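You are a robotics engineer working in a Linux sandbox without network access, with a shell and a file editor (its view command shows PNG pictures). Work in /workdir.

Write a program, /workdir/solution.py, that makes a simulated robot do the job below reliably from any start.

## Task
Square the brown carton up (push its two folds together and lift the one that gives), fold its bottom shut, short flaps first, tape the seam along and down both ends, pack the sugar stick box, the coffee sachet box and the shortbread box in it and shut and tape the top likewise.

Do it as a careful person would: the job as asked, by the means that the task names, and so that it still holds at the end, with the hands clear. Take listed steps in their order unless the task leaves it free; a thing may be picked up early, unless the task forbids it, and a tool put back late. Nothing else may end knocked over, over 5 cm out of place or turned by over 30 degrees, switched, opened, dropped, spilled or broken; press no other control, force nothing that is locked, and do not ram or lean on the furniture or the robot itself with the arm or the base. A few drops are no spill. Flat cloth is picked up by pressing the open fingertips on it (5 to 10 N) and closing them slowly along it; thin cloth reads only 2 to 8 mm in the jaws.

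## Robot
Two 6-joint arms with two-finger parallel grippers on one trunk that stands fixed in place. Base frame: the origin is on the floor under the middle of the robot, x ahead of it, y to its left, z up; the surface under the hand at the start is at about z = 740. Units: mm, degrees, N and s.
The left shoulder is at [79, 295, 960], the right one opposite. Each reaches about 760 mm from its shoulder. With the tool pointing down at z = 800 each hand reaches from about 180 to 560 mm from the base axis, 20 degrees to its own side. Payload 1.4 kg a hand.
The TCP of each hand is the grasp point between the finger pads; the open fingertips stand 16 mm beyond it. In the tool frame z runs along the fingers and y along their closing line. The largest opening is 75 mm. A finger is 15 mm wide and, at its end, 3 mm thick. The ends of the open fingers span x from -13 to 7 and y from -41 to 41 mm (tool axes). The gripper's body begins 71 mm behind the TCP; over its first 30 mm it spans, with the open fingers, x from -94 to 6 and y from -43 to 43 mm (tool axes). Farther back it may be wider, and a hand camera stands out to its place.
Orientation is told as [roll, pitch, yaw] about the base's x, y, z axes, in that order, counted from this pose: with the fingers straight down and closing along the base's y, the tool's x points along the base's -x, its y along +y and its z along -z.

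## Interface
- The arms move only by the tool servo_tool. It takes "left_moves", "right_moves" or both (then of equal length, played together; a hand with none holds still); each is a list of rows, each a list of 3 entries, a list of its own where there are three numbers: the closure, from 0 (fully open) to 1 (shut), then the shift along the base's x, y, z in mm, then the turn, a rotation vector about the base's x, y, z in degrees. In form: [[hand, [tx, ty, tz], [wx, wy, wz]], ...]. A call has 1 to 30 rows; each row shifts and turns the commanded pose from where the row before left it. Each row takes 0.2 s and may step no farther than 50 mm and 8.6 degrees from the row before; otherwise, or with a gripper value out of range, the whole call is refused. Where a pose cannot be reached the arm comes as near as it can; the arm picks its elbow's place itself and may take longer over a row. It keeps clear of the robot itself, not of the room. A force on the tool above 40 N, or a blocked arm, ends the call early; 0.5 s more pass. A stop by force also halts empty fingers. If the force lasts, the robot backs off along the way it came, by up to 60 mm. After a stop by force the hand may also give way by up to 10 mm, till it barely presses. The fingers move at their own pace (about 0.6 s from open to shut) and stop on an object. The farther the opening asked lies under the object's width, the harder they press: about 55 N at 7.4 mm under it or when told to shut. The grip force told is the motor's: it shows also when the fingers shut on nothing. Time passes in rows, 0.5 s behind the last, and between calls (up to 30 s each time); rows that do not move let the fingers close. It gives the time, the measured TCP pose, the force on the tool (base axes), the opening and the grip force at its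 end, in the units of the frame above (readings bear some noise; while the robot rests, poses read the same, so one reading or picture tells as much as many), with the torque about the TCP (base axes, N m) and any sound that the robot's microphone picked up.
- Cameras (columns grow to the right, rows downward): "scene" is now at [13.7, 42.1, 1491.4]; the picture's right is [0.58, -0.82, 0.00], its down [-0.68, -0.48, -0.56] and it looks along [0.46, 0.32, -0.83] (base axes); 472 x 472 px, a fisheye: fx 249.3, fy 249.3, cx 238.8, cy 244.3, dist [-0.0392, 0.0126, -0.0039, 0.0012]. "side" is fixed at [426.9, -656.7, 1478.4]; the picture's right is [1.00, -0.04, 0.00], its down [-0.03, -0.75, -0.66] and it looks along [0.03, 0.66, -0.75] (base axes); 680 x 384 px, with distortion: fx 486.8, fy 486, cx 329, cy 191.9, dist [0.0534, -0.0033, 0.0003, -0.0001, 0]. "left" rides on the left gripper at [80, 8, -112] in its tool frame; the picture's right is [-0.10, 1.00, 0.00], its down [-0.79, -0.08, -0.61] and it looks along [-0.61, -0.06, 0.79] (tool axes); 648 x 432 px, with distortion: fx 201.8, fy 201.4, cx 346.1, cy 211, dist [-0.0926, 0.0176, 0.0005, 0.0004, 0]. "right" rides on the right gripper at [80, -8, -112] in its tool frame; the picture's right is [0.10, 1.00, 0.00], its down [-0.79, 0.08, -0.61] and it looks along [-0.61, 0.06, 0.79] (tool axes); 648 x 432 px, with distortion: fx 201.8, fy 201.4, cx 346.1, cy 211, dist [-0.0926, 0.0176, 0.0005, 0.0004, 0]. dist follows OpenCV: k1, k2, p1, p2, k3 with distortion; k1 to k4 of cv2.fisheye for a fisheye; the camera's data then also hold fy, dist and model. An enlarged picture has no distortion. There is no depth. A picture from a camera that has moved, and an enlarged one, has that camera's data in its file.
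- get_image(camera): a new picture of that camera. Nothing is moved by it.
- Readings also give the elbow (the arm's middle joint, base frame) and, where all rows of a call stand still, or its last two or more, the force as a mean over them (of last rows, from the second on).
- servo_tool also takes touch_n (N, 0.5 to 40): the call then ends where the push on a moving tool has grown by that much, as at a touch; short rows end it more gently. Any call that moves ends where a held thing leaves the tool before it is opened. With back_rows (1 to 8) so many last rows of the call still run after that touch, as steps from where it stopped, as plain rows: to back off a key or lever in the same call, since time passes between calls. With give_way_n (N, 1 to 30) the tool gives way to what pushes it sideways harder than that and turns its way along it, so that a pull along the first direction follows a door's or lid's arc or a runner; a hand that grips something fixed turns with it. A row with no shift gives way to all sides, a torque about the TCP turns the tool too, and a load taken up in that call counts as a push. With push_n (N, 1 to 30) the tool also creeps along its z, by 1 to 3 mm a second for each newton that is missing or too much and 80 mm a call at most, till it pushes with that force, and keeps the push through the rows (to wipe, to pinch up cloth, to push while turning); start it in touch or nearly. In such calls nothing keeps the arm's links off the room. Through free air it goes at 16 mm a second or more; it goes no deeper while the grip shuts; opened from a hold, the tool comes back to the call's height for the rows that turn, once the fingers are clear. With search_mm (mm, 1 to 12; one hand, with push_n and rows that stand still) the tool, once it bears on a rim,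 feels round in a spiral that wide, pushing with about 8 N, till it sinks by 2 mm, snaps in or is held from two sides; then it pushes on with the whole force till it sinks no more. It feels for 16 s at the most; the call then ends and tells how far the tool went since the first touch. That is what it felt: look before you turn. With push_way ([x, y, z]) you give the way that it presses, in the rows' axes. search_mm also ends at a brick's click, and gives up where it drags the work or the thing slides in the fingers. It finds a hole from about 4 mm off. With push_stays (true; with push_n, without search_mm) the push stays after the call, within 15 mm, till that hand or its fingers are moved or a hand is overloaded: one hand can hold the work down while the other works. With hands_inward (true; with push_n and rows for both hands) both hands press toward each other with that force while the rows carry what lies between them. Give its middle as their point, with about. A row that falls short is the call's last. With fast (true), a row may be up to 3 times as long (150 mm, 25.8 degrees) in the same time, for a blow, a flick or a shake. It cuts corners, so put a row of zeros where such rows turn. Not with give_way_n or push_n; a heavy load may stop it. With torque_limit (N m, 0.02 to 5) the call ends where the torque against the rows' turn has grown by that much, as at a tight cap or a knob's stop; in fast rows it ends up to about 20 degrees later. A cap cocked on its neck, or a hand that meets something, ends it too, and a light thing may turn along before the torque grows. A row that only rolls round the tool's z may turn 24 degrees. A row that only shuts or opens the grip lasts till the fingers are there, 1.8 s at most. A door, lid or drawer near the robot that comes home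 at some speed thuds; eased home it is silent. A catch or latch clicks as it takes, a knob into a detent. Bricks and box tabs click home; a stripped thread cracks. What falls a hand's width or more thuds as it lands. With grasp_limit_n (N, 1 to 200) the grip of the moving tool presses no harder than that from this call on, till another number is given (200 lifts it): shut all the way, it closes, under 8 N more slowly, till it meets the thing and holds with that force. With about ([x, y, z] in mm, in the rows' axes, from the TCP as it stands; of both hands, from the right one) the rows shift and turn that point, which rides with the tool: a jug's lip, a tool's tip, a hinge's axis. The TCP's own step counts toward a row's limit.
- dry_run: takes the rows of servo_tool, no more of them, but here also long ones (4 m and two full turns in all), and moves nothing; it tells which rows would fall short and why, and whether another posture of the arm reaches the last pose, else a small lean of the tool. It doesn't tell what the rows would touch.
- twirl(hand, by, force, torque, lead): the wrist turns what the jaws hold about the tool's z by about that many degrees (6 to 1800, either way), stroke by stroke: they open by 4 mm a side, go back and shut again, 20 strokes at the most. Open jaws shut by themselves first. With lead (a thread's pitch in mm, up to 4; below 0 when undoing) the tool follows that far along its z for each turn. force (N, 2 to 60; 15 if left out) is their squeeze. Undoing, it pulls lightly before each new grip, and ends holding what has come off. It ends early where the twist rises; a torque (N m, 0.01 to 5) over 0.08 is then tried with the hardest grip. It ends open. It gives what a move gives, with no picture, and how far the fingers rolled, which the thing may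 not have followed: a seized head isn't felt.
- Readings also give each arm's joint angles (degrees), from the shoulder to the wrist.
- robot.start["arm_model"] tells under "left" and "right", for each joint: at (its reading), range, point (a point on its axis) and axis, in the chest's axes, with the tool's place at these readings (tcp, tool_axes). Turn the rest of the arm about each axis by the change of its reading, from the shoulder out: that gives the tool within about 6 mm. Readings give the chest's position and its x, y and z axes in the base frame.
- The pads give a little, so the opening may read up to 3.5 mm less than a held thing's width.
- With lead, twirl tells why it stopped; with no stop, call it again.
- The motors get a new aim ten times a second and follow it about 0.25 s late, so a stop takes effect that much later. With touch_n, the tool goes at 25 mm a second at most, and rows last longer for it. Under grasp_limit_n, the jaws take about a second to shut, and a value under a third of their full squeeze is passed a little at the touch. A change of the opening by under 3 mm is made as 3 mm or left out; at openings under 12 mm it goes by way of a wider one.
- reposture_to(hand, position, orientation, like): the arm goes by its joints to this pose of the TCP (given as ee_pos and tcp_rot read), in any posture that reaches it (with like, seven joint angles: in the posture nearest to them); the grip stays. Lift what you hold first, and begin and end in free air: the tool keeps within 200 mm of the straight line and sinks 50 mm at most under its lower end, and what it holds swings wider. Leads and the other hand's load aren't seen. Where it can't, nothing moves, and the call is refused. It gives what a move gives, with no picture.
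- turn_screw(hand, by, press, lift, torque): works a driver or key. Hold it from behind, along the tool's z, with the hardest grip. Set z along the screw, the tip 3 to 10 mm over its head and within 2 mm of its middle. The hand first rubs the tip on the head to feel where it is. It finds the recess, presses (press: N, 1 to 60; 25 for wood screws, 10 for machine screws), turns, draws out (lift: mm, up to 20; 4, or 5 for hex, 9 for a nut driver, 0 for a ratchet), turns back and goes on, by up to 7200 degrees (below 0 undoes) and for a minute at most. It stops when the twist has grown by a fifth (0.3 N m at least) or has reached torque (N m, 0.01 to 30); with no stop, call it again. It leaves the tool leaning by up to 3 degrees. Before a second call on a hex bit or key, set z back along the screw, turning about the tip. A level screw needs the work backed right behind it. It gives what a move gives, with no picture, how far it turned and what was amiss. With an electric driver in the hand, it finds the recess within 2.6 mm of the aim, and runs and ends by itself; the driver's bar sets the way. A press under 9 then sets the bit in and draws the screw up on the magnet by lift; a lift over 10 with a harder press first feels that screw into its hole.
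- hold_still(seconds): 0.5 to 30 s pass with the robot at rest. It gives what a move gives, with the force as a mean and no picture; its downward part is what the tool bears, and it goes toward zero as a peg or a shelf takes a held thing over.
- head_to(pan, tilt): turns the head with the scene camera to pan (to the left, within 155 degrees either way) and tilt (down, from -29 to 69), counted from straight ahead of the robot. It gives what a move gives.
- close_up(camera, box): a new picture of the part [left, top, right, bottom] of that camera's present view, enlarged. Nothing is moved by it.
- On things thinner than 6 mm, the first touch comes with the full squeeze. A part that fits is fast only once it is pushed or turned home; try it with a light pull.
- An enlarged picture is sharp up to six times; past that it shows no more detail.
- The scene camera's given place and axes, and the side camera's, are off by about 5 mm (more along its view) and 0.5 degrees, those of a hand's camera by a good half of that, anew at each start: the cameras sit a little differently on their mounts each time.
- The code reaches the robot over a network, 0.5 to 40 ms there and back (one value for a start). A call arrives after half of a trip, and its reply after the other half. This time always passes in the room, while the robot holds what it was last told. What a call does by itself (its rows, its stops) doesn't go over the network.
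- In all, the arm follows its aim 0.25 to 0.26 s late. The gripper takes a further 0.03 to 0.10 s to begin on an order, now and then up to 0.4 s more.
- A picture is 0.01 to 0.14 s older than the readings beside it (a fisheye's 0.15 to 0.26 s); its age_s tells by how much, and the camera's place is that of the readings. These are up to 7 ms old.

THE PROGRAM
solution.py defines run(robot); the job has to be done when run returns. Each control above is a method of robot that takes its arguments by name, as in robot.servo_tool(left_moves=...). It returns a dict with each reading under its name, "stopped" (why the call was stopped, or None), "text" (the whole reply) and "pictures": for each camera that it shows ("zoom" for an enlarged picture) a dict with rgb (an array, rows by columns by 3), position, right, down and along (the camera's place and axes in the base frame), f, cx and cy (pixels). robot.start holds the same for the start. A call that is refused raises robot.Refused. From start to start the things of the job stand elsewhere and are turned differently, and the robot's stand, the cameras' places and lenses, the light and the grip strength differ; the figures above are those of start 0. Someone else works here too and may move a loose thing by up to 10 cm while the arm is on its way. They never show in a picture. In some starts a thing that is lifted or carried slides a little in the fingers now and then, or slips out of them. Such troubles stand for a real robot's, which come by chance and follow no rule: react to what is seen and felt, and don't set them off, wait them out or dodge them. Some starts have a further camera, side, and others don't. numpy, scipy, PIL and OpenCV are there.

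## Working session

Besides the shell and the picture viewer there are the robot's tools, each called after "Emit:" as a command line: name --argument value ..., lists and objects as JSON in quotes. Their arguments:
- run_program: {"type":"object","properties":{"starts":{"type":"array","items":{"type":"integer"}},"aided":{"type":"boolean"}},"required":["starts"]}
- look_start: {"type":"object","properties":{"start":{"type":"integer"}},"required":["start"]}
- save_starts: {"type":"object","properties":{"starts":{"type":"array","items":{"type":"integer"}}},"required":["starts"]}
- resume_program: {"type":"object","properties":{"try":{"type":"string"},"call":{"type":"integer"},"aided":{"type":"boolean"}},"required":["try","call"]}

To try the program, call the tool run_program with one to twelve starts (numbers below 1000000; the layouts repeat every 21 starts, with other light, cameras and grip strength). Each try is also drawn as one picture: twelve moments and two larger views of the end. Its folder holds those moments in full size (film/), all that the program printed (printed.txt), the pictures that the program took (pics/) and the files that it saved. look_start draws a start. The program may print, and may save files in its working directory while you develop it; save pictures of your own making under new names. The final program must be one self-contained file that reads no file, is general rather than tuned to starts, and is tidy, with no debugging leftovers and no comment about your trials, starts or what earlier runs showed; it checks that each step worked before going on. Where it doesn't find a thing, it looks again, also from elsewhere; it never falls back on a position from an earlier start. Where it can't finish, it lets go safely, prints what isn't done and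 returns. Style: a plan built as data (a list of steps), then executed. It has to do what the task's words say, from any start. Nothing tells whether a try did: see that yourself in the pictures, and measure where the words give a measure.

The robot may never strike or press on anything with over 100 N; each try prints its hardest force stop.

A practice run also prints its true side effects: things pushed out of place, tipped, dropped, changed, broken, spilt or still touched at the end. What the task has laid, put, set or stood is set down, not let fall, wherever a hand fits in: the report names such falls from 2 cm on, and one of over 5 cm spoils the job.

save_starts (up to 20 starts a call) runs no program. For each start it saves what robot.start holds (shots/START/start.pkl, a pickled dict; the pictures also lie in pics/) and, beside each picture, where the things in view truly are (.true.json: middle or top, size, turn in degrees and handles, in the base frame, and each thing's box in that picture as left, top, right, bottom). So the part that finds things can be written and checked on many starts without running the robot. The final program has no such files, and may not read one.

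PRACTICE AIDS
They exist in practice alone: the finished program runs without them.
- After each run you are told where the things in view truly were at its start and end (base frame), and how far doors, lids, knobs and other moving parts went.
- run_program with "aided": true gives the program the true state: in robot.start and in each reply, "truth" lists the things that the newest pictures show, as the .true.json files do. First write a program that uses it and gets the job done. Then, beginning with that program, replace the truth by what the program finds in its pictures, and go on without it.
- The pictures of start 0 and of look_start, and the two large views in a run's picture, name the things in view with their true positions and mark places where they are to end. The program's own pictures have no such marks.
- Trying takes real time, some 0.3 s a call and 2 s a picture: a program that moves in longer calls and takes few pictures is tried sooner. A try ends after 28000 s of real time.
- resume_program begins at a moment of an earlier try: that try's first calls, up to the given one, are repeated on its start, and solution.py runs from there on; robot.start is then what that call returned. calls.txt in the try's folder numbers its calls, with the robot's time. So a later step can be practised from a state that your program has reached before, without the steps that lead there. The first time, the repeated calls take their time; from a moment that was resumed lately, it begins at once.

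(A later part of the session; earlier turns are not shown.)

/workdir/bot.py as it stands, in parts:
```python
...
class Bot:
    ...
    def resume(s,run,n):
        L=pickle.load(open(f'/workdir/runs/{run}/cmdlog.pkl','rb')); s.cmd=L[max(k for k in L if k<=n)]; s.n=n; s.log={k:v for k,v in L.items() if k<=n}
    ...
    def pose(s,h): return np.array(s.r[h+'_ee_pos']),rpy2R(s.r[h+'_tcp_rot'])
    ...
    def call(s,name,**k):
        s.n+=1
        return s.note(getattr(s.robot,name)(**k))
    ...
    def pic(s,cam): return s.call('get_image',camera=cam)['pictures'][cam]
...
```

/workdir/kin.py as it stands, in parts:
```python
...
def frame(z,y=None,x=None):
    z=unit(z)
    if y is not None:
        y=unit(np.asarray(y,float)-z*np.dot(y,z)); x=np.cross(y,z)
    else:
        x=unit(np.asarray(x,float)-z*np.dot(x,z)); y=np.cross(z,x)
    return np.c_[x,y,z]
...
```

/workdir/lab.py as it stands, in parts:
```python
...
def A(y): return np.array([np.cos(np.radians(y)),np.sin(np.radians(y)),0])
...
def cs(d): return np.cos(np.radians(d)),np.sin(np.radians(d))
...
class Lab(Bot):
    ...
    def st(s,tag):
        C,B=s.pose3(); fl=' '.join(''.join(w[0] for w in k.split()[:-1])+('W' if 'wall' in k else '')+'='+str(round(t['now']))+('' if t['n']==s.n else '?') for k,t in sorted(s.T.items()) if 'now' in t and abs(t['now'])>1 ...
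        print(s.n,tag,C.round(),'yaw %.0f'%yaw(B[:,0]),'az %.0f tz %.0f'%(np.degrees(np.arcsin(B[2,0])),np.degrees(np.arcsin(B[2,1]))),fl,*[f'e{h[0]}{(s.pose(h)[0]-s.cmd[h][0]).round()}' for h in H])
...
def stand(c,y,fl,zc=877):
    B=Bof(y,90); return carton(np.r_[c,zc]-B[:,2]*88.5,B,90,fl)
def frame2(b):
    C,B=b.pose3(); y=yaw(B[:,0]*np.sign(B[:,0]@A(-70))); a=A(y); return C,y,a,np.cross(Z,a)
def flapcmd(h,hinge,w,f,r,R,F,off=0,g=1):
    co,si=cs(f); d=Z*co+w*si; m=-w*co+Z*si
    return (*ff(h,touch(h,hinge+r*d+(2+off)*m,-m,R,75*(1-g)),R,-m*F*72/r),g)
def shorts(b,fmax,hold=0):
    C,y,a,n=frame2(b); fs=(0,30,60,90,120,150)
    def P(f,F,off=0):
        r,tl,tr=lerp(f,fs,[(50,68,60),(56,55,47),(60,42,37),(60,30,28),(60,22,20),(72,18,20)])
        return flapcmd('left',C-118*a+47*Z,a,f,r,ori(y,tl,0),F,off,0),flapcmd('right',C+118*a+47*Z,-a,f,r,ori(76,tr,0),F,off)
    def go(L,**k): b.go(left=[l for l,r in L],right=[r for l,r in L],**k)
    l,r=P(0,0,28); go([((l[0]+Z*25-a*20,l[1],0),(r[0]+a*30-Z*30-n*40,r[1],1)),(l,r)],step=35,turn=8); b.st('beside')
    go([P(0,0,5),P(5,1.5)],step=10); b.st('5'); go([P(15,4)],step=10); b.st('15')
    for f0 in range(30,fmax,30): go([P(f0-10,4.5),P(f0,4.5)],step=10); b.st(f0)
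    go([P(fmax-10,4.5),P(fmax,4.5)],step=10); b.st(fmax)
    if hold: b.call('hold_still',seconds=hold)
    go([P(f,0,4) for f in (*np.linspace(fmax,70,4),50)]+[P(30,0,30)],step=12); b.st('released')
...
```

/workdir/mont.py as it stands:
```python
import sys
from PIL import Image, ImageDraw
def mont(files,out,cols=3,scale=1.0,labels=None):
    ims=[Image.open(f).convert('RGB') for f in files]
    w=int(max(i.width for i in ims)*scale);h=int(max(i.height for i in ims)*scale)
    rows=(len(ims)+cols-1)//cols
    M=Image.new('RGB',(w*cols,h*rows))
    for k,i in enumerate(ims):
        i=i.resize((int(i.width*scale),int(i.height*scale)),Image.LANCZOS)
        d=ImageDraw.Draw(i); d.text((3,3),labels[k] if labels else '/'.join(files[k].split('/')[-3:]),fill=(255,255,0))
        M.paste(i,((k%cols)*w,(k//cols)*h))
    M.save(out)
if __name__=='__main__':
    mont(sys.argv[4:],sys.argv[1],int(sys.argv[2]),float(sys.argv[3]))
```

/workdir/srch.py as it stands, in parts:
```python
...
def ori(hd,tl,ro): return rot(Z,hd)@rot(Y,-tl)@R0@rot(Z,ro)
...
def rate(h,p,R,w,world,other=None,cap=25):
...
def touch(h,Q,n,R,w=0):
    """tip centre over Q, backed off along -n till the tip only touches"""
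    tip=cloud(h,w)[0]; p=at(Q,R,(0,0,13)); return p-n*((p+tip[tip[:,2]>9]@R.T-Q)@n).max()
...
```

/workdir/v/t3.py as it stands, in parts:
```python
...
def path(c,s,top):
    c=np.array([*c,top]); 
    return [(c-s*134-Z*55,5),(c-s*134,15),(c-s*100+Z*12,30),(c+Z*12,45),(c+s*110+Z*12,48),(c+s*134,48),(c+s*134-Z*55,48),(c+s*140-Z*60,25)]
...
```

Emit:
run_program --starts '[11]' --aided true

```text
start 11: the program ran to its end; ended at 78 s after 57 calls; force stops 0; side effects: none; picture: runs/049_start11/film.png
truly, at the start (base frame, mm): brown carton middle [366.0, -137.0, 742.0], turned -88.0 degrees; sugar stick box middle [342.0, 131.0, 758.0], turned -89.0 degrees; brown carton inside top [321.0, -139.0, 828.0], turned -88.0 degrees; coffee sachet box middle [489.0, 90.0, 760.0], turned -80.0 degrees; shortbread box middle [533.0, 239.0, 757.0], turned -163.0 degrees; brown carton left wall middle [364.0, -102.0, 749.0], turned to 2.0 degrees (shut 90.0, open 0.0); brown carton front bottom flap middle [272.0, -141.0, 742.0], turned to 0.0 degrees (shut 90.0, open 0.0); brown carton left bottom flap middle [274.0, -106.0, 749.0], turned to 0.0 degrees (shut 90.0, open 0.0); brown carton front top flap middle [459.0, -133.0, 742.0], turned to 0.0 degrees (shut 90.0, open 0.0); brown carton left top flap middle [454.0, -98.0, 749.0], turned to 0.0 degrees (shut 90.0, open 0.0); brown carton back wall middle [373.0, -306.0, 752.0], turned to 178.0 degrees (shut 90.0, open 0.0); brown carton back bottom flap middle [279.0, -310.0, 752.0], turned to 0.0 degrees (shut 90.0, open 0.0); brown carton back top flap middle [467.0, -303.0, 752.0], turned to 0.0 degrees (shut 90.0, open 0.0); red tape gun middle [540.0, -490.0, 769.0], turned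 9.0 degrees
truly, at the end (base frame, mm): brown carton middle [424.0, -153.0, 742.0], turned -115.0 degrees; sugar stick box middle [342.0, 131.0, 758.0], turned -89.0 degrees; brown carton inside top [383.0, -134.0, 828.0], turned -115.0 degrees; coffee sachet box middle [489.0, 90.0, 760.0], turned -80.0 degrees; shortbread box middle [533.0, 239.0, 757.0], turned -163.0 degrees; brown carton back wall middle [351.0, -306.0, 752.0], turned to 178.0 degrees (shut 90.0, open 0.0); brown carton back bottom flap middle [266.0, -266.0, 751.0], turned to 0.2 degrees (shut 90.0, open 0.0); brown carton back top flap middle [436.0, -346.0, 752.0], turned to 0.0 degrees (shut 90.0, open 0.0); brown carton front bottom flap middle [339.0, -113.0, 742.0], turned to 0.1 degrees (shut 90.0, open 0.0); brown carton left wall middle [439.0, -121.0, 749.0], turned to 2.0 degrees (shut 90.0, open 0.0); brown carton front top flap middle [509.0, -193.0, 742.0], turned to 0.0 degrees (shut 90.0, open 0.0); brown carton left bottom flap middle [357.0, -83.0, 749.0], turned to 0.0 degrees (shut 90.0, open 0.0); brown carton left top flap middle [520.0, -159.0, 749.0], turned to 0.0 degrees (shut 90.0, open 0.0); red tape gun middle [540.0, -490.0, 769.0], turned 9.0 degrees
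truly, parts that move: brown carton left wall turns from 90 (shut) to 0 (open) degrees: 2 at the start, 2 to 2 on the way, 2 at the end; brown carton front bottom flap turns from 90 (shut) to 0 (open) degrees: 0 at the start, 0 to 0.1 on the way, 0.1 at the end; brown carton left bottom flap turns from 90 (shut) to 0 (open) degrees: 0 at the start, 0 to 0 on the way, 0 at the end; brown carton front top flap turns from 90 (shut) to 0 (open) degrees: 0 at the start, 0 to 0 on the way, 0 at the end; brown carton left top flap turns from 90 (shut) to 0 (open) degrees: 0 at the start, 0 to 0 on the way, 0 at the end; brown carton back wall turns from 90 (shut) to 0 (open) degrees: 178 at the start, 178 to 178 on the way, 178 at the end; brown carton back bottom flap turns from 90 (shut) to 0 (open) degrees: 0 at the start, 0 to 0.2 on the way, 0.2 at the end; brown carton back top flap turns from 90 (shut) to 0 (open) degrees: 0 at the start, 0 to 0 on the way, 0 at the end
flare 10 1 (array([-8.,  0., -0.]), array([-5.,  0.])) (array([-28.,   1.,  -0.]), array([-24.,   1.]))
flare 22 1 (array([15.,  2.,  0.]), array([13.,  2.])) (array([35.,  2.,  0.]), array([33.,  3.]))
flare 22 0 (array([-14.,   1.,   1.]), array([-14.,  -2.])) (array([-34.,   2.,   1.]), array([-38.,  -7.]))
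flare 35 1 (array([14.,  2.,  0.]), array([12.,  2.])) (array([34.,  3.,  0.]), array([34.,  3.]))
straight 22 0 (array([-14.,   0.,   0.]), array([-15.,  -3.])) (array([-33.,   1.,   1.]), array([-35.,  -4.]))
straight 45 0 (array([20.,  1.,  0.]), array([18.,  0.])) (array([39.,  2.,  0.]), array([34.,  2.]))
straight 65 1 (array([-10.,   1.,  -0.]), array([0., 0.])) (array([-21.,  -5.,  -2.]), array([0., 0.]))
outer 25 (array([18.,  0.,  0.]), array([17.,  0.])) (array([37.,  0.,  0.]), array([37.,  0.]))
outer 55 (array([-22.,   4.,   0.]), array([-16.,   4.])) (array([-44.,   6.,   0.]), array([-37.,   6.]))
```

```bash
cd /workdir; ls runs/043_start1/pics runs/043_start1/film | head -40; python3 mont.py v/a.png 2 1 runs/043_start1/pics/*left.png runs/043_start1/pics/*right.png
```

```text
runs/043_start1/film:
00_178s.png
01_178s.png
02_187s.png
03_187s.png
04_187s.png
05_187s.png
06_193s.png
07_193s.png
08_193s.png
09_193s.png
10_193s.png
11_193s.png

runs/043_start1/pics:
075_left.json
075_left.png
076_right.json
076_right.png
084_scene.json
084_scene.png
```

View /workdir/v/a.png

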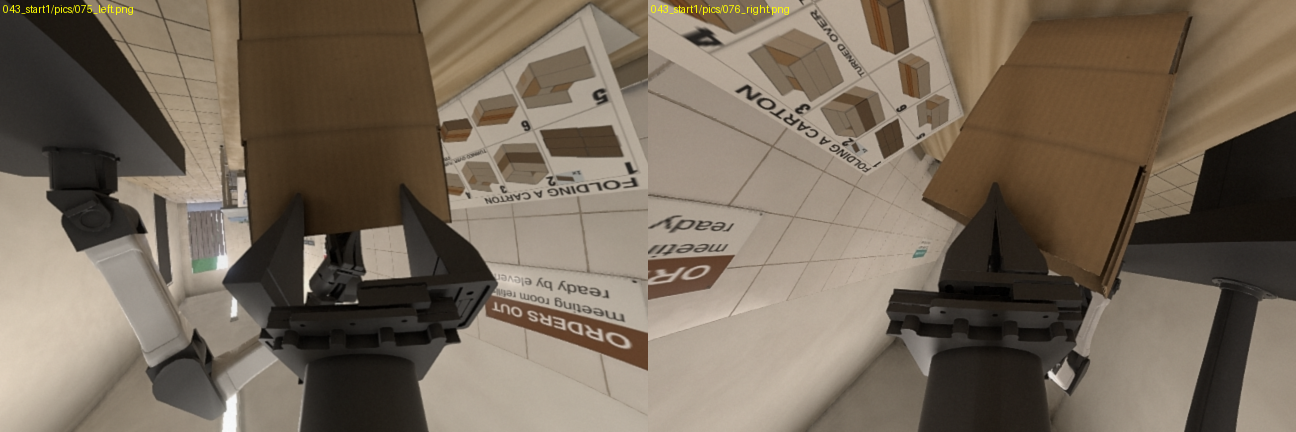

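```bash
cd /workdir; cat > solution.py <<'E'
import sys; sys.path.insert(0,'/workdir')
from lab import *
def run(robot):
    b=Lab(robot); b.resume('046_start1',47)
    C=np.array([422,-124,876.]); y=-56; a=A(y); n=np.cross(Z,a)
    def go(L,**k): b.go(left=[l for l,r in L],right=[r for l,r in L],**k)
    def tell(tag):
        b.st(tag); M=np.c_[a,n,Z]
        print('     tips',[((b.pose(h)[0]+b.pose(h)[1][:,2]*13-C)@M).round() for h in H],'walls',[((np.array(b.T[k]['centre'])-C)@M).round()[:2] for k in ('left wall','right wall')],b.r['left_grip_width'])
    for r,g in ((50,1),):
        def P(f,F,off=0,d=0):
            return flapcmd('left',C-120*a+47*Z+n*d,a,f,r,ori(y,68,0),F,off,g),flapcmd('right',C+120*a+47*Z,-a,f,r,ori(76,60,0),F,off)
        go([P(0,0,20)]*3)
        for f,F,off,d in ((0,0,5,0),(2,.7,0,0),(4,1.3,0,0),(4,1.3,0,15),(4,1.3,0,30),(4,1.3,0,0),(8,2.5,0,0),(8,2.5,0,20),(8,2.5,0,0)):
            go([P(f,F,off,d)],step=4); tell((f,F,off,d))
E
```

```text
(no output)
```

Emit:
resume_program --try "046_start1" --call 47 --aided true

```text
start 1: the program ran to its end; ended at 196 s after 10 calls; force stops 0; side effects: order carton left bottom is still touched; order carton right bottom is still touched; picture: runs/050_start1/film.png
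truly, at the start (base frame, mm): brown carton middle [471.0, -60.0, 742.0], turned -88.0 degrees; sugar stick box middle [330.0, 179.0, 758.0], turned 31.0 degrees; brown carton inside top [427.0, -62.0, 828.0], turned -88.0 degrees; coffee sachet box middle [462.0, 197.0, 760.0], turned -97.0 degrees; shortbread box middle [582.0, 190.0, 757.0], turned 12.0 degrees; brown carton left bottom flap middle [380.0, -29.0, 749.0], turned to 0.0 degrees (shut 90.0, open 0.0); brown carton front bottom flap middle [377.0, -64.0, 742.0], turned to 0.0 degrees (shut 90.0, open 0.0); brown carton back bottom flap middle [384.0, -234.0, 752.0], turned to 0.0 degrees (shut 90.0, open 0.0); brown carton left wall middle [470.0, -25.0, 749.0], turned to 2.0 degrees (shut 90.0, open 0.0); brown carton right bottom flap middle [390.0, -269.0, 745.0], turned to -0.0 degrees (shut 90.0, open 0.0); brown carton back wall middle [478.0, -230.0, 752.0], turned to 178.0 degrees (shut 90.0, open 0.0); brown carton left top flap middle [559.0, -21.0, 749.0], turned to 0.0 degrees (shut 90.0, open 0.0); brown carton right wall middle [480.0, -265.0, 745.0], turned to 2.0 degrees (shut 90.0, open 0.0); brown carton front top flap middle [565.0, -56.0, 742.0], turned to 0.0 degrees (shut 90.0, open 0.0); brown carton back top flap middle [572.0, -226.0, 752.0], turned to 0.0 degrees (shut 90.0, open 0.0); brown carton right top flap middle [570.0, -261.0, 745.0], turned to -0.0 degrees (shut 90.0, open 0.0)
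truly, at the end (base frame, mm): brown carton middle [332.0, -172.0, 876.0], turned -47.0 degrees; sugar stick box middle [330.0, 179.0, 758.0], turned 31.0 degrees; brown carton inside top [396.0, -113.0, 921.0], turned -47.0 degrees; coffee sachet box middle [462.0, 198.0, 760.0], turned -96.0 degrees; shortbread box middle [582.0, 190.0, 757.0], turned 12.0 degrees; brown carton right bottom flap middle [490.0, -217.0, 966.0], turned to 6.1 degrees (shut 90.0, open 0.0); brown carton left bottom flap middle [329.0, -47.0, 966.0], turned to 6.0 degrees (shut 90.0, open 0.0); brown carton right wall middle [492.0, -221.0, 876.0], turned to 74.0 degrees (shut 90.0, open 0.0); brown carton left wall middle [327.0, -43.0, 876.0], turned to 74.0 degrees (shut 90.0, open 0.0); brown carton back bottom flap middle [486.0, -92.0, 970.0], turned to 0.5 degrees (shut 90.0, open 0.0); brown carton front bottom flap middle [332.0, -172.0, 970.0], turned to 0.2 degrees (shut 90.0, open 0.0); brown carton back wall middle [486.0, -92.0, 876.0], turned to 106.0 degrees (shut 90.0, open 0.0); brown carton left top flap middle [326.0, -43.0, 787.0], turned to -0.0 degrees (shut 90.0, open 0.0); brown carton right top flap middle [492.0, -221.0, 787.0], turned to 0.0 degrees (shut 90.0, open 0.0); brown carton back top flap middle [486.0, -92.0, 783.0], turned to 0.4 degrees (shut 90.0, open 0.0); brown carton front top flap middle [333.0, -172.0, 783.0], turned to 1.2 degrees (shut 90.0, open 0.0)
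truly, parts that move: brown carton left bottom flap turns from 90 (shut) to 0 (open) degrees: 0 at the start, 0 to 6.1 on the way, 6 at the end; brown carton front bottom flap turns from 90 (shut) to 0 (open) degrees: 0 at the start, 0 to 0.2 on the way, 0.2 at the end; brown carton back bottom flap turns from 90 (shut) to 0 (open) degrees: 0 at the start, 0 to 1 on the way, 0.5 at the end; brown carton left wall turns from 90 (shut) to 0 (open) degrees: 2 at the start, 2 to 80 on the way, 74 at the end; brown carton right bottom flap turns from 90 (shut) to 0 (open) degrees: -0 at the start, -0 to 6.1 on the way, 6.1 at the end; brown carton back wall turns from 90 (shut) to 0 (open) degrees: 178 at the start, 100 to 178 on the way, 106 at the end; brown carton left top flap turns from 90 (shut) to 0 (open) degrees: 0 at the start, 0 to 0 on the way, -0 at the end; brown carton right wall turns from 90 (shut) to 0 (open) degrees: 2 at the start, 2 to 80 on the way, 74 at the end
49 (0, 0, 5, 0) [ 422. -124.  876.] yaw -56 az 0 tz -90 lW=80 el[-1.  2. -2.] er[ 1. -1. -2.]
     tips [array([-135.,    0.,   95.]), array([135.,   0.,  95.])] walls [array([-122.,    0.]), array([122.,  -1.])] 0.0
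50 (2, 0.7, 0, 0) [ 422. -124.  876.] yaw -56 az 0 tz -90 lb=2 lW=80 el[-1.  3. -2.] er[ 1. -3. -0.]
     tips [array([-127.,    1.,   99.]), array([125.,  -1.,  97.])] walls [array([-122.,    0.]), array([122.,  -1.])] 0.0
51 (4, 1.3, 0, 0) [ 422. -124.  876.] yaw -56 az 0 tz -90 lb=3 lW=80 rb=3 el[-1.  5. -4.] er[ 3. -5. -1.]
     tips [array([-125.,    2.,   98.]), array([123.,  -1.,  97.])] walls [array([-122.,    0.]), array([122.,  -1.])] 0.0
52 (4, 1.3, 0, 15) [ 422. -125.  876.] yaw -56 az 0 tz -90 lb=3 lW=80 rb=3 el[-2.  2. -2.] er[ 3. -5. -1.]
     tips [array([-123.,   14.,  100.]), array([122.,  -1.,  97.])] walls [array([-121.,   -1.]), array([122.,   1.])] 0.0
53 (4, 1.3, 0, 30) [ 422. -124.  876.] yaw -56 az 0 tz -90 lW=80 rb=3 el[-2.  1.  0.] er[ 3. -5. -1.]
     tips [array([-123.,   29.,  102.]), array([122.,  -1.,  97.])] walls [array([-121.,   -1.]), array([122.,   1.])] 0.0
54 (4, 1.3, 0, 0) [ 421. -126.  876.] yaw -54 az 0 tz -90 lb=4 lW=80 rb=3 el[ 0.  2. -4.] er[ 3. -5. -1.]
     tips [array([-122.,    1.,   98.]), array([122.,  -0.,  97.])] walls [array([-120.,   -7.]), array([123.,   2.])] 0.0
55 (8, 2.5, 0, 0) [ 414. -128.  876.] yaw -50 az 0 tz -90 lb=6 lW=78 rb=6 el[-2.  6. -6.] er[ 7. -8. -1.]
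     tips [array([-120.,    1.,   99.]), array([116.,  -0.,  96.])] walls [array([-122.,  -22.]), array([120.,   4.])] 0.0
56 (8, 2.5, 0, 20) [ 412. -129.  876.] yaw -49 az 0 tz -90 lb=5 lW=77 rb=6 el[-2.  4. -5.] er[ 7. -8. -1.]
     tips [array([-119.,   20.,  100.]), array([116.,  -0.,  96.])] walls [array([-122.,  -25.]), array([120.,   4.])] 0.0
57 (8, 2.5, 0, 0) [ 409. -132.  876.] yaw -47 az 0 tz -90 lb=6 lW=74 rb=6 el[-0.  3. -5.] er[ 7. -8. -1.]
     tips [array([-117.,    1.,  100.]), array([116.,  -0.,  96.])] walls [array([-120.,  -33.]), array([120.,   4.])] 0.0
```

```bash
cd /workdir; cat > solution.py <<'E'
import sys; sys.path.insert(0,'/workdir')
from lab import *
def run(robot):
    b=Lab(robot); b.resume('046_start1',47)
    C=np.array([422,-124,876.]); y=-56; a=A(y); n=np.cross(Z,a)
    def go(L,**k): b.go(left=[l for l,r in L],right=[r for l,r in L],**k)
    def tell(tag):
        M=np.c_[a,n,Z]
        print(tag,'tips',[((b.pose(h)[0]+b.pose(h)[1][:,2]*13-C)@M).round() for h in H],'walls',[((np.array(b.T[k]['centre'])-C)@M).round()[:2] for k in ('left wall','right wall')],[b.T[k]['now'] for k in ('left wall','left bottom flap','right bottom flap')])
    r=-25; g=1
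    def P(F,off=0,d=0,e=0):
        RL=ori(y,68,0); RR=ori(76,60,0)
        return (*ff('left',touch('left',C-(123.5+off)*a+20*Z+n*d,a,RL),RL,a*F),1),(*ff('right',touch('right',C+(123.5+off)*a+20*Z+n*e,-a,RR),RR,-a*F),1)
    go([P(0,20)])
    for q in ((0,4),(1,0),(2,0),(2,0,15),(2,0,0),(2,0,0,15),(2,0,0,0),(4,0),(4,0,15)):
        go([P(*q)],step=4); tell(q)
    go([P(0,30)]); b.go(left=(b.cmd['left'][0]-a*60+Z*30,))
    R=ori(0,10,0); key='coffee sachet box'
    for D in (X,-X):
        b.pic('scene'); Q=np.array(b.T[key]['centre'])+[0,0,20]; p=touch('left',Q,-Z,R)
        b.go(left=[(p+Z*150,R,1),(p+Z*8,R,1)],step=35,turn=8)
        b.go(left=(*ff('left',p,R,-Z*4),1),step=8); c0=np.array(b.T[key]['centre']); p0=b.pose('left')[0]; out=[]
        for d in (15,30):
            b.go(left=(*ff('left',p+D*d,R,-Z*4+D*1.5),1),step=5); out.append(((b.pose('left')[0]-p0).round(),(np.array(b.T[key]['centre'])-c0)[:2]))
        print('coffee',*out); b.go(left=(b.pose('left')[0]+Z*60,R,g))
E
```

```text
(no output)
```

Emit:
resume_program --try "046_start1" --call 47 --aided true

```text
start 1: the program ran to its end; ended at 212 s after 24 calls; force stops 0; side effects: none; picture: runs/051_start1/film.png
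truly, at the start (base frame, mm): brown carton middle [471.0, -60.0, 742.0], turned -88.0 degrees; sugar stick box middle [330.0, 179.0, 758.0], turned 31.0 degrees; brown carton inside top [427.0, -62.0, 828.0], turned -88.0 degrees; coffee sachet box middle [462.0, 197.0, 760.0], turned -97.0 degrees; shortbread box middle [582.0, 190.0, 757.0], turned 12.0 degrees; brown carton left bottom flap middle [380.0, -29.0, 749.0], turned to 0.0 degrees (shut 90.0, open 0.0); brown carton front bottom flap middle [377.0, -64.0, 742.0], turned to 0.0 degrees (shut 90.0, open 0.0); brown carton back bottom flap middle [384.0, -234.0, 752.0], turned to 0.0 degrees (shut 90.0, open 0.0); brown carton left wall middle [470.0, -25.0, 749.0], turned to 2.0 degrees (shut 90.0, open 0.0); brown carton right bottom flap middle [390.0, -269.0, 745.0], turned to -0.0 degrees (shut 90.0, open 0.0); brown carton back wall middle [478.0, -230.0, 752.0], turned to 178.0 degrees (shut 90.0, open 0.0); brown carton left top flap middle [559.0, -21.0, 749.0], turned to 0.0 degrees (shut 90.0, open 0.0); brown carton right wall middle [480.0, -265.0, 745.0], turned to 2.0 degrees (shut 90.0, open 0.0); brown carton front top flap middle [565.0, -56.0, 742.0], turned to 0.0 degrees (shut 90.0, open 0.0); brown carton back top flap middle [572.0, -226.0, 752.0], turned to 0.0 degrees (shut 90.0, open 0.0); brown carton right top flap middle [570.0, -261.0, 745.0], turned to -0.0 degrees (shut 90.0, open 0.0)
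truly, at the end (base frame, mm): brown carton middle [334.0, -174.0, 876.0], turned -46.0 degrees; sugar stick box middle [330.0, 179.0, 758.0], turned 31.0 degrees; brown carton inside top [397.0, -114.0, 921.0], turned -46.0 degrees; coffee sachet box middle [459.0, 199.0, 760.0], turned -96.0 degrees; shortbread box middle [582.0, 190.0, 757.0], turned 12.0 degrees; brown carton right wall middle [493.0, -220.0, 876.0], turned to 75.4 degrees (shut 90.0, open 0.0); brown carton right bottom flap middle [493.0, -220.0, 966.0], turned to -0.0 degrees (shut 90.0, open 0.0); brown carton right top flap middle [493.0, -220.0, 787.0], turned to 0.0 degrees (shut 90.0, open 0.0); brown carton back wall middle [485.0, -89.0, 876.0], turned to 104.6 degrees (shut 90.0, open 0.0); brown carton back bottom flap middle [484.0, -89.0, 970.0], turned to 1.0 degrees (shut 90.0, open 0.0); brown carton front bottom flap middle [334.0, -174.0, 970.0], turned to 0.2 degrees (shut 90.0, open 0.0); brown carton back top flap middle [485.0, -89.0, 783.0], turned to 0.4 degrees (shut 90.0, open 0.0); brown carton front top flap middle [334.0, -173.0, 783.0], turned to 1.2 degrees (shut 90.0, open 0.0); red tape gun middle [602.0, -469.0, 769.0], turned 18.0 degrees; brown carton left wall middle [326.0, -43.0, 876.0], turned to 75.4 degrees (shut 90.0, open 0.0); brown carton left top flap middle [326.0, -43.0, 787.0], turned to -0.0 degrees (shut 90.0, open 0.0)
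truly, parts that move: brown carton left bottom flap turns from 90 (shut) to 0 (open) degrees: 0 at the start, 0 to 0 on the way, 0 at the end; brown carton front bottom flap turns from 90 (shut) to 0 (open) degrees: 0 at the start, 0 to 0.2 on the way, 0.2 at the end; brown carton back bottom flap turns from 90 (shut) to 0 (open) degrees: 0 at the start, 0 to 1 on the way, 1 at the end; brown carton left wall turns from 90 (shut) to 0 (open) degrees: 2 at the start, 2 to 80 on the way, 75.4 at the end; brown carton right bottom flap turns from 90 (shut) to 0 (open) degrees: -0 at the start, -0 to -0 on the way, -0 at the end; brown carton back wall turns from 90 (shut) to 0 (open) degrees: 178 at the start, 100 to 178 on the way, 104.6 at the end; brown carton left top flap turns from 90 (shut) to 0 (open) degrees: 0 at the start, 0 to 0 on the way, -0 at the end; brown carton right wall turns from 90 (shut) to 0 (open) degrees: 2 at the start, 2 to 80 on the way, 75.4 at the end
(0, 4) tips [array([-135.,   -0.,   20.]), array([135.,  -0.,  18.])] walls [array([-122.,    0.]), array([122.,  -1.])] [80.0, 0.0, -0.0]
(1, 0) tips [array([-130.,   -1.,   23.]), array([126.,  -2.,  19.])] walls [array([-122.,    0.]), array([122.,  -1.])] [80.0, 0.0, -0.0]
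(2, 0) tips [array([-129.,   -0.,   24.]), array([125.,  -1.,  19.])] walls [array([-122.,    0.]), array([122.,  -1.])] [80.0, 0.0, -0.0]
(2, 0, 15) tips [array([-127.,   14.,   27.]), array([125.,  -1.,  19.])] walls [array([-122.,    0.]), array([123.,  -1.])] [80.0, 0.0, -0.0]
(2, 0, 0) tips [array([-127.,    1.,   23.]), array([126.,  -1.,  19.])] walls [array([-121.,   -4.]), array([123.,   2.])] [80.0, 0.0, -0.0]
(2, 0, 0, 15) tips [array([-127.,    1.,   23.]), array([126.,  14.,  21.])] walls [array([-121.,   -8.]), array([122.,   7.])] [80.0, 0.0, -0.0]
(2, 0, 0, 0) tips [array([-127.,    1.,   23.]), array([126.,   3.,  17.])] walls [array([-122.,   -8.]), array([122.,   7.])] [80.0, 0.0, -0.0]
(4, 0) tips [array([-127.,    1.,   24.]), array([122.,   1.,  18.])] walls [array([-122.,  -27.]), array([120.,   6.])] [77.4, 0.0, -0.0]
(4, 0, 15) tips [array([-124.,   14.,   31.]), array([122.,   1.,  18.])] walls [array([-121.,  -34.]), array([120.,   6.])] [75.3, 0.0, -0.0]
coffee (array([13., -2.,  1.]), array([11.,  0.])) (array([26., -1.,  1.]), array([22., -1.]))
coffee (array([-8., -0., -0.]), array([-5.,  1.])) (array([-26.,   0.,  -0.]), array([-23.,   2.]))
```

```bash
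cd /workdir
cat >> lab.py <<'E'
def grippose(hinge,w,e,g,f,r=62):
    co,si=cs(f); d=Z*co+w*si; c,s=cs(g); R=frame(-d*c+e*s,x=-e*c-d*s); return hinge+r*d,R
E
cat > v/t11.py <<'E'
import sys; sys.path.insert(0,'/workdir')
from lab import *
for c,y in (((420,-125),-56),((410,-120),-70),((410,-120),-85)):
  a=A(y); n=np.cross(Z,a); C=np.r_[c,0]
  for nm,h,Hh,w,e,k,base in (('R right','right',C+120*a+924*Z,-a,n,'rb',{}),('L left','left',C-120*a+924*Z,a,n,'lb',{}),('L left-','left',C-120*a+924*Z,a,-n,'lb',{}),('R left','right',C-120*a+924*Z,a,n,'lb',{}),
        ('L back','left',C+87*n+928*Z-70*a,-n,a,'bb',{'lb':90,'rb':90}),('L front','left',C-87*n+928*Z-70*a,n,a,'fb',{'lb':90,'rb':90}),('R front','right',C-87*n+928*Z+70*a,n,-a,'fb',{'lb':90,'rb':90})):
    o=[]
    for g in (15,30,45,60):
      for off in ((0,30) if k[0] in 'lr' else (0,)):
        S=[]
        for f in (0,30,45,60,75):
            W=stand(c,y,{**base,k:f}); W.pop(k); S.append(round(rate(h,*grippose(Hh+e*off,w,e,g,f),4,W)))
        o.append((min(S[:3]),g,off,S))
    print(y,nm,sorted(o)[::-1][:3])
E
python3 v/t11.py
```

```text
-56 R right [(25, 30, 0, [25, 25, 25, 0, -25]), (13, 15, 0, [14, 25, 13, 1, -31]), (9, 45, 0, [25, 9, 9, -30, -46])]
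-56 L left [(-144, 60, 30, [-30, -106, -144, -173, -191]), (-148, 60, 0, [-39, -111, -148, -176, -194]), (-164, 45, 30, [3, -122, -164, -196, -217])]
-56 L left- [(-168, 60, 30, [-49, -135, -168, -193, -210]), (-177, 60, 0, [-62, -144, -177, -202, -218]), (-179, 45, 30, [-53, -141, -179, -209, -228])]
-56 R left [(19, 30, 0, [25, 25, 19, 0, -25]), (12, 15, 0, [20, 25, 12, 0, -31]), (9, 45, 0, [25, 9, 9, -30, -46])]
-56 L back [(19, 60, 0, [25, 25, 19, 1, -1]), (18, 45, 0, [25, 25, 18, -1, -2]), (18, 30, 0, [25, 25, 18, -9, -1])]
-56 L front [(19, 60, 0, [25, 25, 19, 1, -1]), (18, 45, 0, [25, 25, 18, -1, -2]), (18, 30, 0, [25, 25, 18, -9, -1])]
-56 R front [(-84, 15, 0, [1, -47, -84, -112, -131]), (-93, 60, 0, [-67, -68, -93, -114, -127]), (-94, 30, 0, [-39, -59, -94, -120, -138])]
-70 R right [(25, 30, 0, [25, 25, 25, 0, -25]), (13, 15, 0, [20, 25, 13, 1, -31]), (9, 45, 0, [25, 9, 9, -30, -46])]
-70 L left [(-98, 60, 30, [13, -54, -98, -133, -157]), (-99, 60, 0, [17, -56, -99, -132, -154]), (-129, 45, 0, [23, -85, -129, -163, -185])]
-70 L left- [(-168, 15, 30, [-40, -128, -168, -200, -220]), (-177, 15, 0, [-44, -136, -177, -208, -228]), (-179, 60, 30, [-79, -150, -179, -201, -216])]
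-70 R left [(19, 30, 0, [25, 25, 19, 0, -25]), (12, 15, 0, [15, 25, 12, 0, -31]), (9, 45, 0, [25, 9, 9, -30, -46])]
-70 L back [(19, 60, 0, [25, 25, 19, 1, -1]), (18, 45, 0, [25, 25, 18, -1, -2]), (18, 30, 0, [18, 25, 18, -9, -1])]
-70 L front [(19, 60, 0, [25, 25, 19, 1, -1]), (18, 45, 0, [25, 25, 18, -1, -2]), (14, 30, 0, [25, 24, 14, -32, -63])]
-70 R front [(-63, 15, 0, [7, -61, -63, -92, -111]), (-64, 30, 0, [3, -64, -62, -90, -109]), (-67, 45, 0, [-36, -67, -57, -82, -99])]
-85 R right [(25, 30, 0, [25, 25, 25, 0, -25]), (9, 45, 0, [25, 9, 9, -30, -46]), (7, 15, 0, [23, 15, 7, -36, -59])]
-85 L left [(0, 60, 0, [17, 2, 0, -70, -107]), (-5, 60, 30, [13, 10, -5, -69, -108]), (-88, 45, 0, [25, -45, -88, -126, -154])]
-85 L left- [(-157, 15, 30, [-48, -122, -157, -185, -203]), (-172, 15, 0, [-50, -137, -172, -199, -217]), (-178, 30, 30, [-66, -146, -178, -203, -220])]
-85 R left [(19, 30, 0, [25, 25, 19, 0, -25]), (9, 45, 0, [25, 9, 9, -30, -46]), (7, 15, 0, [7, 25, 12, 0, -31])]
-85 L back [(19, 60, 0, [25, 25, 19, 1, -1]), (18, 45, 0, [25, 25, 18, -1, -2]), (-71, 30, 0, [-71, 25, 18, -9, -1])]
-85 L front [(19, 60, 0, [25, 25, 19, 1, -1]), (13, 45, 0, [25, 25, 13, -47, -81]), (-73, 30, 0, [25, -35, -73, -104, -131])]
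-85 R front [(-62, 60, 0, [6, -49, -62, -76, -89]), (-65, 45, 0, [13, -48, -65, -90, -62]), (-70, 30, 0, [14, -50, -70, -61, -80])]
```

```bash
cd /workdir; cat >> lab.py <<'E'
def prebend(b,sg,fmax=50,h='right',g=30):
    C,y,a,n=frame2(b); Hh=C+sg*121*a+47*Z
    P=lambda f:grippose(Hh,-sg*a,n,g,f)
    p,R=P(0); b.go(**{h:[(p-R[:,2]*60,R,.3),(p,R,.3)]},step=35,turn=8); b.go(**{h:[(p,R,.7),(p,R,1)]}); b.st('gripped')
    b.go(**{h:[(*P(f),1) for f in np.linspace(0,fmax,6)]},turn=5); b.st('bent')
    p,R=P(fmax); b.call('hold_still',seconds=3); p2,R2=P(fmax*.6)
    b.go(**{h:[(p2,R2,1),(p2,R2,.6),(p2,R2,.6),(p2-R2[:,2]*60,R2,.6)]},turn=8); b.st('left it')
E
cat > solution.py <<'E'
import sys; sys.path.insert(0,'/workdir')
from lab import *
def run(robot):
    b=Lab(robot); b.resume('040_start1',45)
    b.go(left=(np.array([290,90,1040.]),ori(-56,45,30),0),step=40,turn=8)
    prebend(b,-1); prebend(b,1)
    shorts(b,125,10,22); b.pic('scene'); b.st('rest')
E
python3 - <<'E'
s=open('/workdir/lab.py').read()
s=s.replace("def shorts(b,fmax,hold=0):","def shorts(b,fmax,hold=0,f1=0):")
s=s.replace("l,r=P(0,0,28); go([((l[0]+Z*25-a*20,l[1],0),(r[0]+a*30-Z*30-n*40,r[1],1)),(l,r)]","l,r=P(f1,0,28); go([((l[0]+Z*25-a*20,l[1],0),(b.cmd['right'][0]+a*90-n*30,b.cmd['right'][1],1)),((l[0]+Z*25-a*20,l[1],0),(r[0]+a*30-Z*10-n*30,r[1],1)),(l,r)]")
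s=s.replace("go([P(0,0,5),P(5,1.5)],step=10); b.st('5'); go([P(15,4)],step=10); b.st('15')\n    for f0 in range(30,fmax,30)","go([P(f1,0,5),P(f1+5,1.5)],step=10); b.st('5'); go([P(f1+15,4)],step=10); b.st('15')\n    for f0 in range(60,fmax,30)")
open('/workdir/lab.py','w').write(s)
E
```

```text
(no output)
```

Emit:
resume_program --try "040_start1" --call 45 --aided true

```text
start 1: the program ran to its end; ended at 230 s after 21 calls; force stops 0; side effects: order carton right bottom is still touched; picture: runs/052_start1/film.png
truly, at the start (base frame, mm): brown carton middle [471.0, -60.0, 742.0], turned -88.0 degrees; sugar stick box middle [330.0, 179.0, 758.0], turned 31.0 degrees; brown carton inside top [427.0, -62.0, 828.0], turned -88.0 degrees; coffee sachet box middle [462.0, 197.0, 760.0], turned -97.0 degrees; shortbread box middle [582.0, 190.0, 757.0], turned 12.0 degrees; brown carton left bottom flap middle [380.0, -29.0, 749.0], turned to 0.0 degrees (shut 90.0, open 0.0); brown carton front bottom flap middle [377.0, -64.0, 742.0], turned to 0.0 degrees (shut 90.0, open 0.0); brown carton back bottom flap middle [384.0, -234.0, 752.0], turned to 0.0 degrees (shut 90.0, open 0.0); brown carton left wall middle [470.0, -25.0, 749.0], turned to 2.0 degrees (shut 90.0, open 0.0); brown carton right bottom flap middle [390.0, -269.0, 745.0], turned to -0.0 degrees (shut 90.0, open 0.0); brown carton back wall middle [478.0, -230.0, 752.0], turned to 178.0 degrees (shut 90.0, open 0.0); brown carton left top flap middle [559.0, -21.0, 749.0], turned to 0.0 degrees (shut 90.0, open 0.0); brown carton right wall middle [480.0, -265.0, 745.0], turned to 2.0 degrees (shut 90.0, open 0.0); brown carton front top flap middle [565.0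, -56.0, 742.0], turned to 0.0 degrees (shut 90.0, open 0.0); brown carton back top flap middle [572.0, -226.0, 752.0], turned to 0.0 degrees (shut 90.0, open 0.0); brown carton right top flap middle [570.0, -261.0, 745.0], turned to -0.0 degrees (shut 90.0, open 0.0)
truly, at the end (base frame, mm): brown carton middle [386.0, -192.0, 876.0], turned -58.0 degrees; sugar stick box middle [330.0, 179.0, 758.0], turned 31.0 degrees; brown carton inside top [460.0, -147.0, 921.0], turned -58.0 degrees; coffee sachet box middle [462.0, 198.0, 760.0], turned -96.0 degrees; shortbread box middle [582.0, 190.0, 757.0], turned 12.0 degrees; brown carton right bottom flap middle [513.0, -231.0, 957.0], turned to 38.6 degrees (shut 90.0, open 0.0); brown carton left bottom flap middle [404.0, -57.0, 965.0], turned to 16.0 degrees (shut 90.0, open 0.0); brown carton front bottom flap middle [386.0, -193.0, 970.0], turned to -0.2 degrees (shut 90.0, open 0.0); brown carton back bottom flap middle [539.0, -109.0, 970.0], turned to -1.5 degrees (shut 90.0, open 0.0); brown carton left wall middle [398.0, -47.0, 876.0], turned to 86.9 degrees (shut 90.0, open 0.0); brown carton right wall middle [526.0, -255.0, 876.0], turned to 86.9 degrees (shut 90.0, open 0.0); brown carton back wall middle [538.0, -109.0, 876.0], turned to 93.1 degrees (shut 90.0, open 0.0); brown carton left top flap middle [398.0, -47.0, 786.0], turned to -0.0 degrees (shut 90.0, open 0.0); brown carton right top flap middle [526.0, -255.0, 786.0], turned to -0.7 degrees (shut 90.0, open 0.0); brown carton front top flap middle [386.0, -193.0, 783.0], turned to -0.1 degrees (shut 90.0, open 0.0); brown carton back top flap middle [536.0, -111.0, 783.0], turned to 3.7 degrees (shut 90.0, open 0.0)
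truly, parts that move: brown carton left bottom flap turns from 90 (shut) to 0 (open) degrees: 0 at the start, -0.8 to 31.3 on the way, 16 at the end; brown carton front bottom flap turns from 90 (shut) to 0 (open) degrees: 0 at the start, -0.2 to 1.4 on the way, -0.2 at the end; brown carton back bottom flap turns from 90 (shut) to 0 (open) degrees: 0 at the start, -7.7 to 1 on the way, -1.5 at the end; brown carton left wall turns from 90 (shut) to 0 (open) degrees: 2 at the start, 2 to 87.7 on the way, 86.9 at the end; brown carton right bottom flap turns from 90 (shut) to 0 (open) degrees: -0 at the start, -0.7 to 76.2 on the way, 38.6 at the end; brown carton back wall turns from 90 (shut) to 0 (open) degrees: 178 at the start, 92.3 to 178 on the way, 93.1 at the end; brown carton left top flap turns from 90 (shut) to 0 (open) degrees: 0 at the start, 0 to 0 on the way, -0 at the end; brown carton right wall turns from 90 (shut) to 0 (open) degrees: 2 at the start, 2 to 87.7 on the way, 86.9 at the end
48 gripped [452. -92. 875.] yaw -69 az 0 tz -89 bt=13 ft=-2 lb=4 lW=82 el[ 0. -2.  4.] er[ 5. 21. 39.]
49 bent [444. -96. 876.] yaw -69 az 0 tz -90 bt=3 lW=82 el[ 0. -2.  4.] er[0. 0. 4.]
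51 left it [444. -96. 876.] yaw -69 az 0 tz -90 bt=3 lW=82 el[ 0. -2.  4.] er[ 1.  1. -3.]
53 gripped [ 432. -102.  876.] yaw -62 az 0 tz nan bt=3 lW=88 el[ 0. -2.  4.] er[ 1. -0.  5.]
54 bent [436. -96. 878.] yaw -62 az 0 tz -89 bb=-2 bt=4 lW=85 rb=47 el[ 0. -2.  4.] er[ 4.  7. 10.]
56 left it [ 436. -100.  876.] yaw -61 az 0 tz -90 bt=4 lW=85 rb=24 el[ 0. -2.  4.] er[ 1. -1. -3.]
57 beside [ 436. -102.  876.] yaw -60 az 0 tz -90 bt=4 lW=85 rb=24 el[0. 0. 3.] er[-1. -1.  1.]
58 5 [ 435. -120.  876.] yaw -55 az 0 tz -90 bb=-2 bt=4 lb=7 lW=84 rb=34 el[-5.  8. -7.] er[  9. -11.  -0.]
59 15 [ 435. -121.  876.] yaw -55 az 0 tz -90 bb=-3 bt=4 lb=10 lW=83 rb=43 el[-11.  17. -15.] er[ 21. -20.   6.]
60 60 [ 438. -122.  876.] yaw -54 az 0 tz -90 bb=-5 bt=5 lb=11 lW=84 rb=54 el[-17.  29. -11.] er[ 28. -22.  17.]
61 90 [ 444. -122.  876.] yaw -54 az 0 tz -90 bb=-7 bt=8 ft=-2 lb=26 lW=85 rb=66 el[-14.  31.  17.] er[ 29. -16.  36.]
62 120 [ 448. -120.  876.] yaw -54 az 0 tz -90 bb=-8 bt=10 ft=-4 lb=31 lW=86 rb=74 el[-4. 21. 44.] er[22. -1. 53.]
63 125 [ 448. -120.  876.] yaw -54 az 0 tz -90 bb=-8 bt=10 ft=-4 lb=31 lW=86 rb=74 el[-3. 20. 48.] er[21.  0. 57.]
65 released [ 462. -151.  876.] yaw -58 az 0 tz -90 bt=4 lb=16 lW=87 rb=39 el[ 1.  0. -1.] er[-2.  0.  1.]
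66 rest [ 462. -151.  876.] yaw -58 az 0 tz -90 bt=4 lb=16 lW=87 rb=39 el[ 1.  0. -1.] er[-2.  0.  1.]
```

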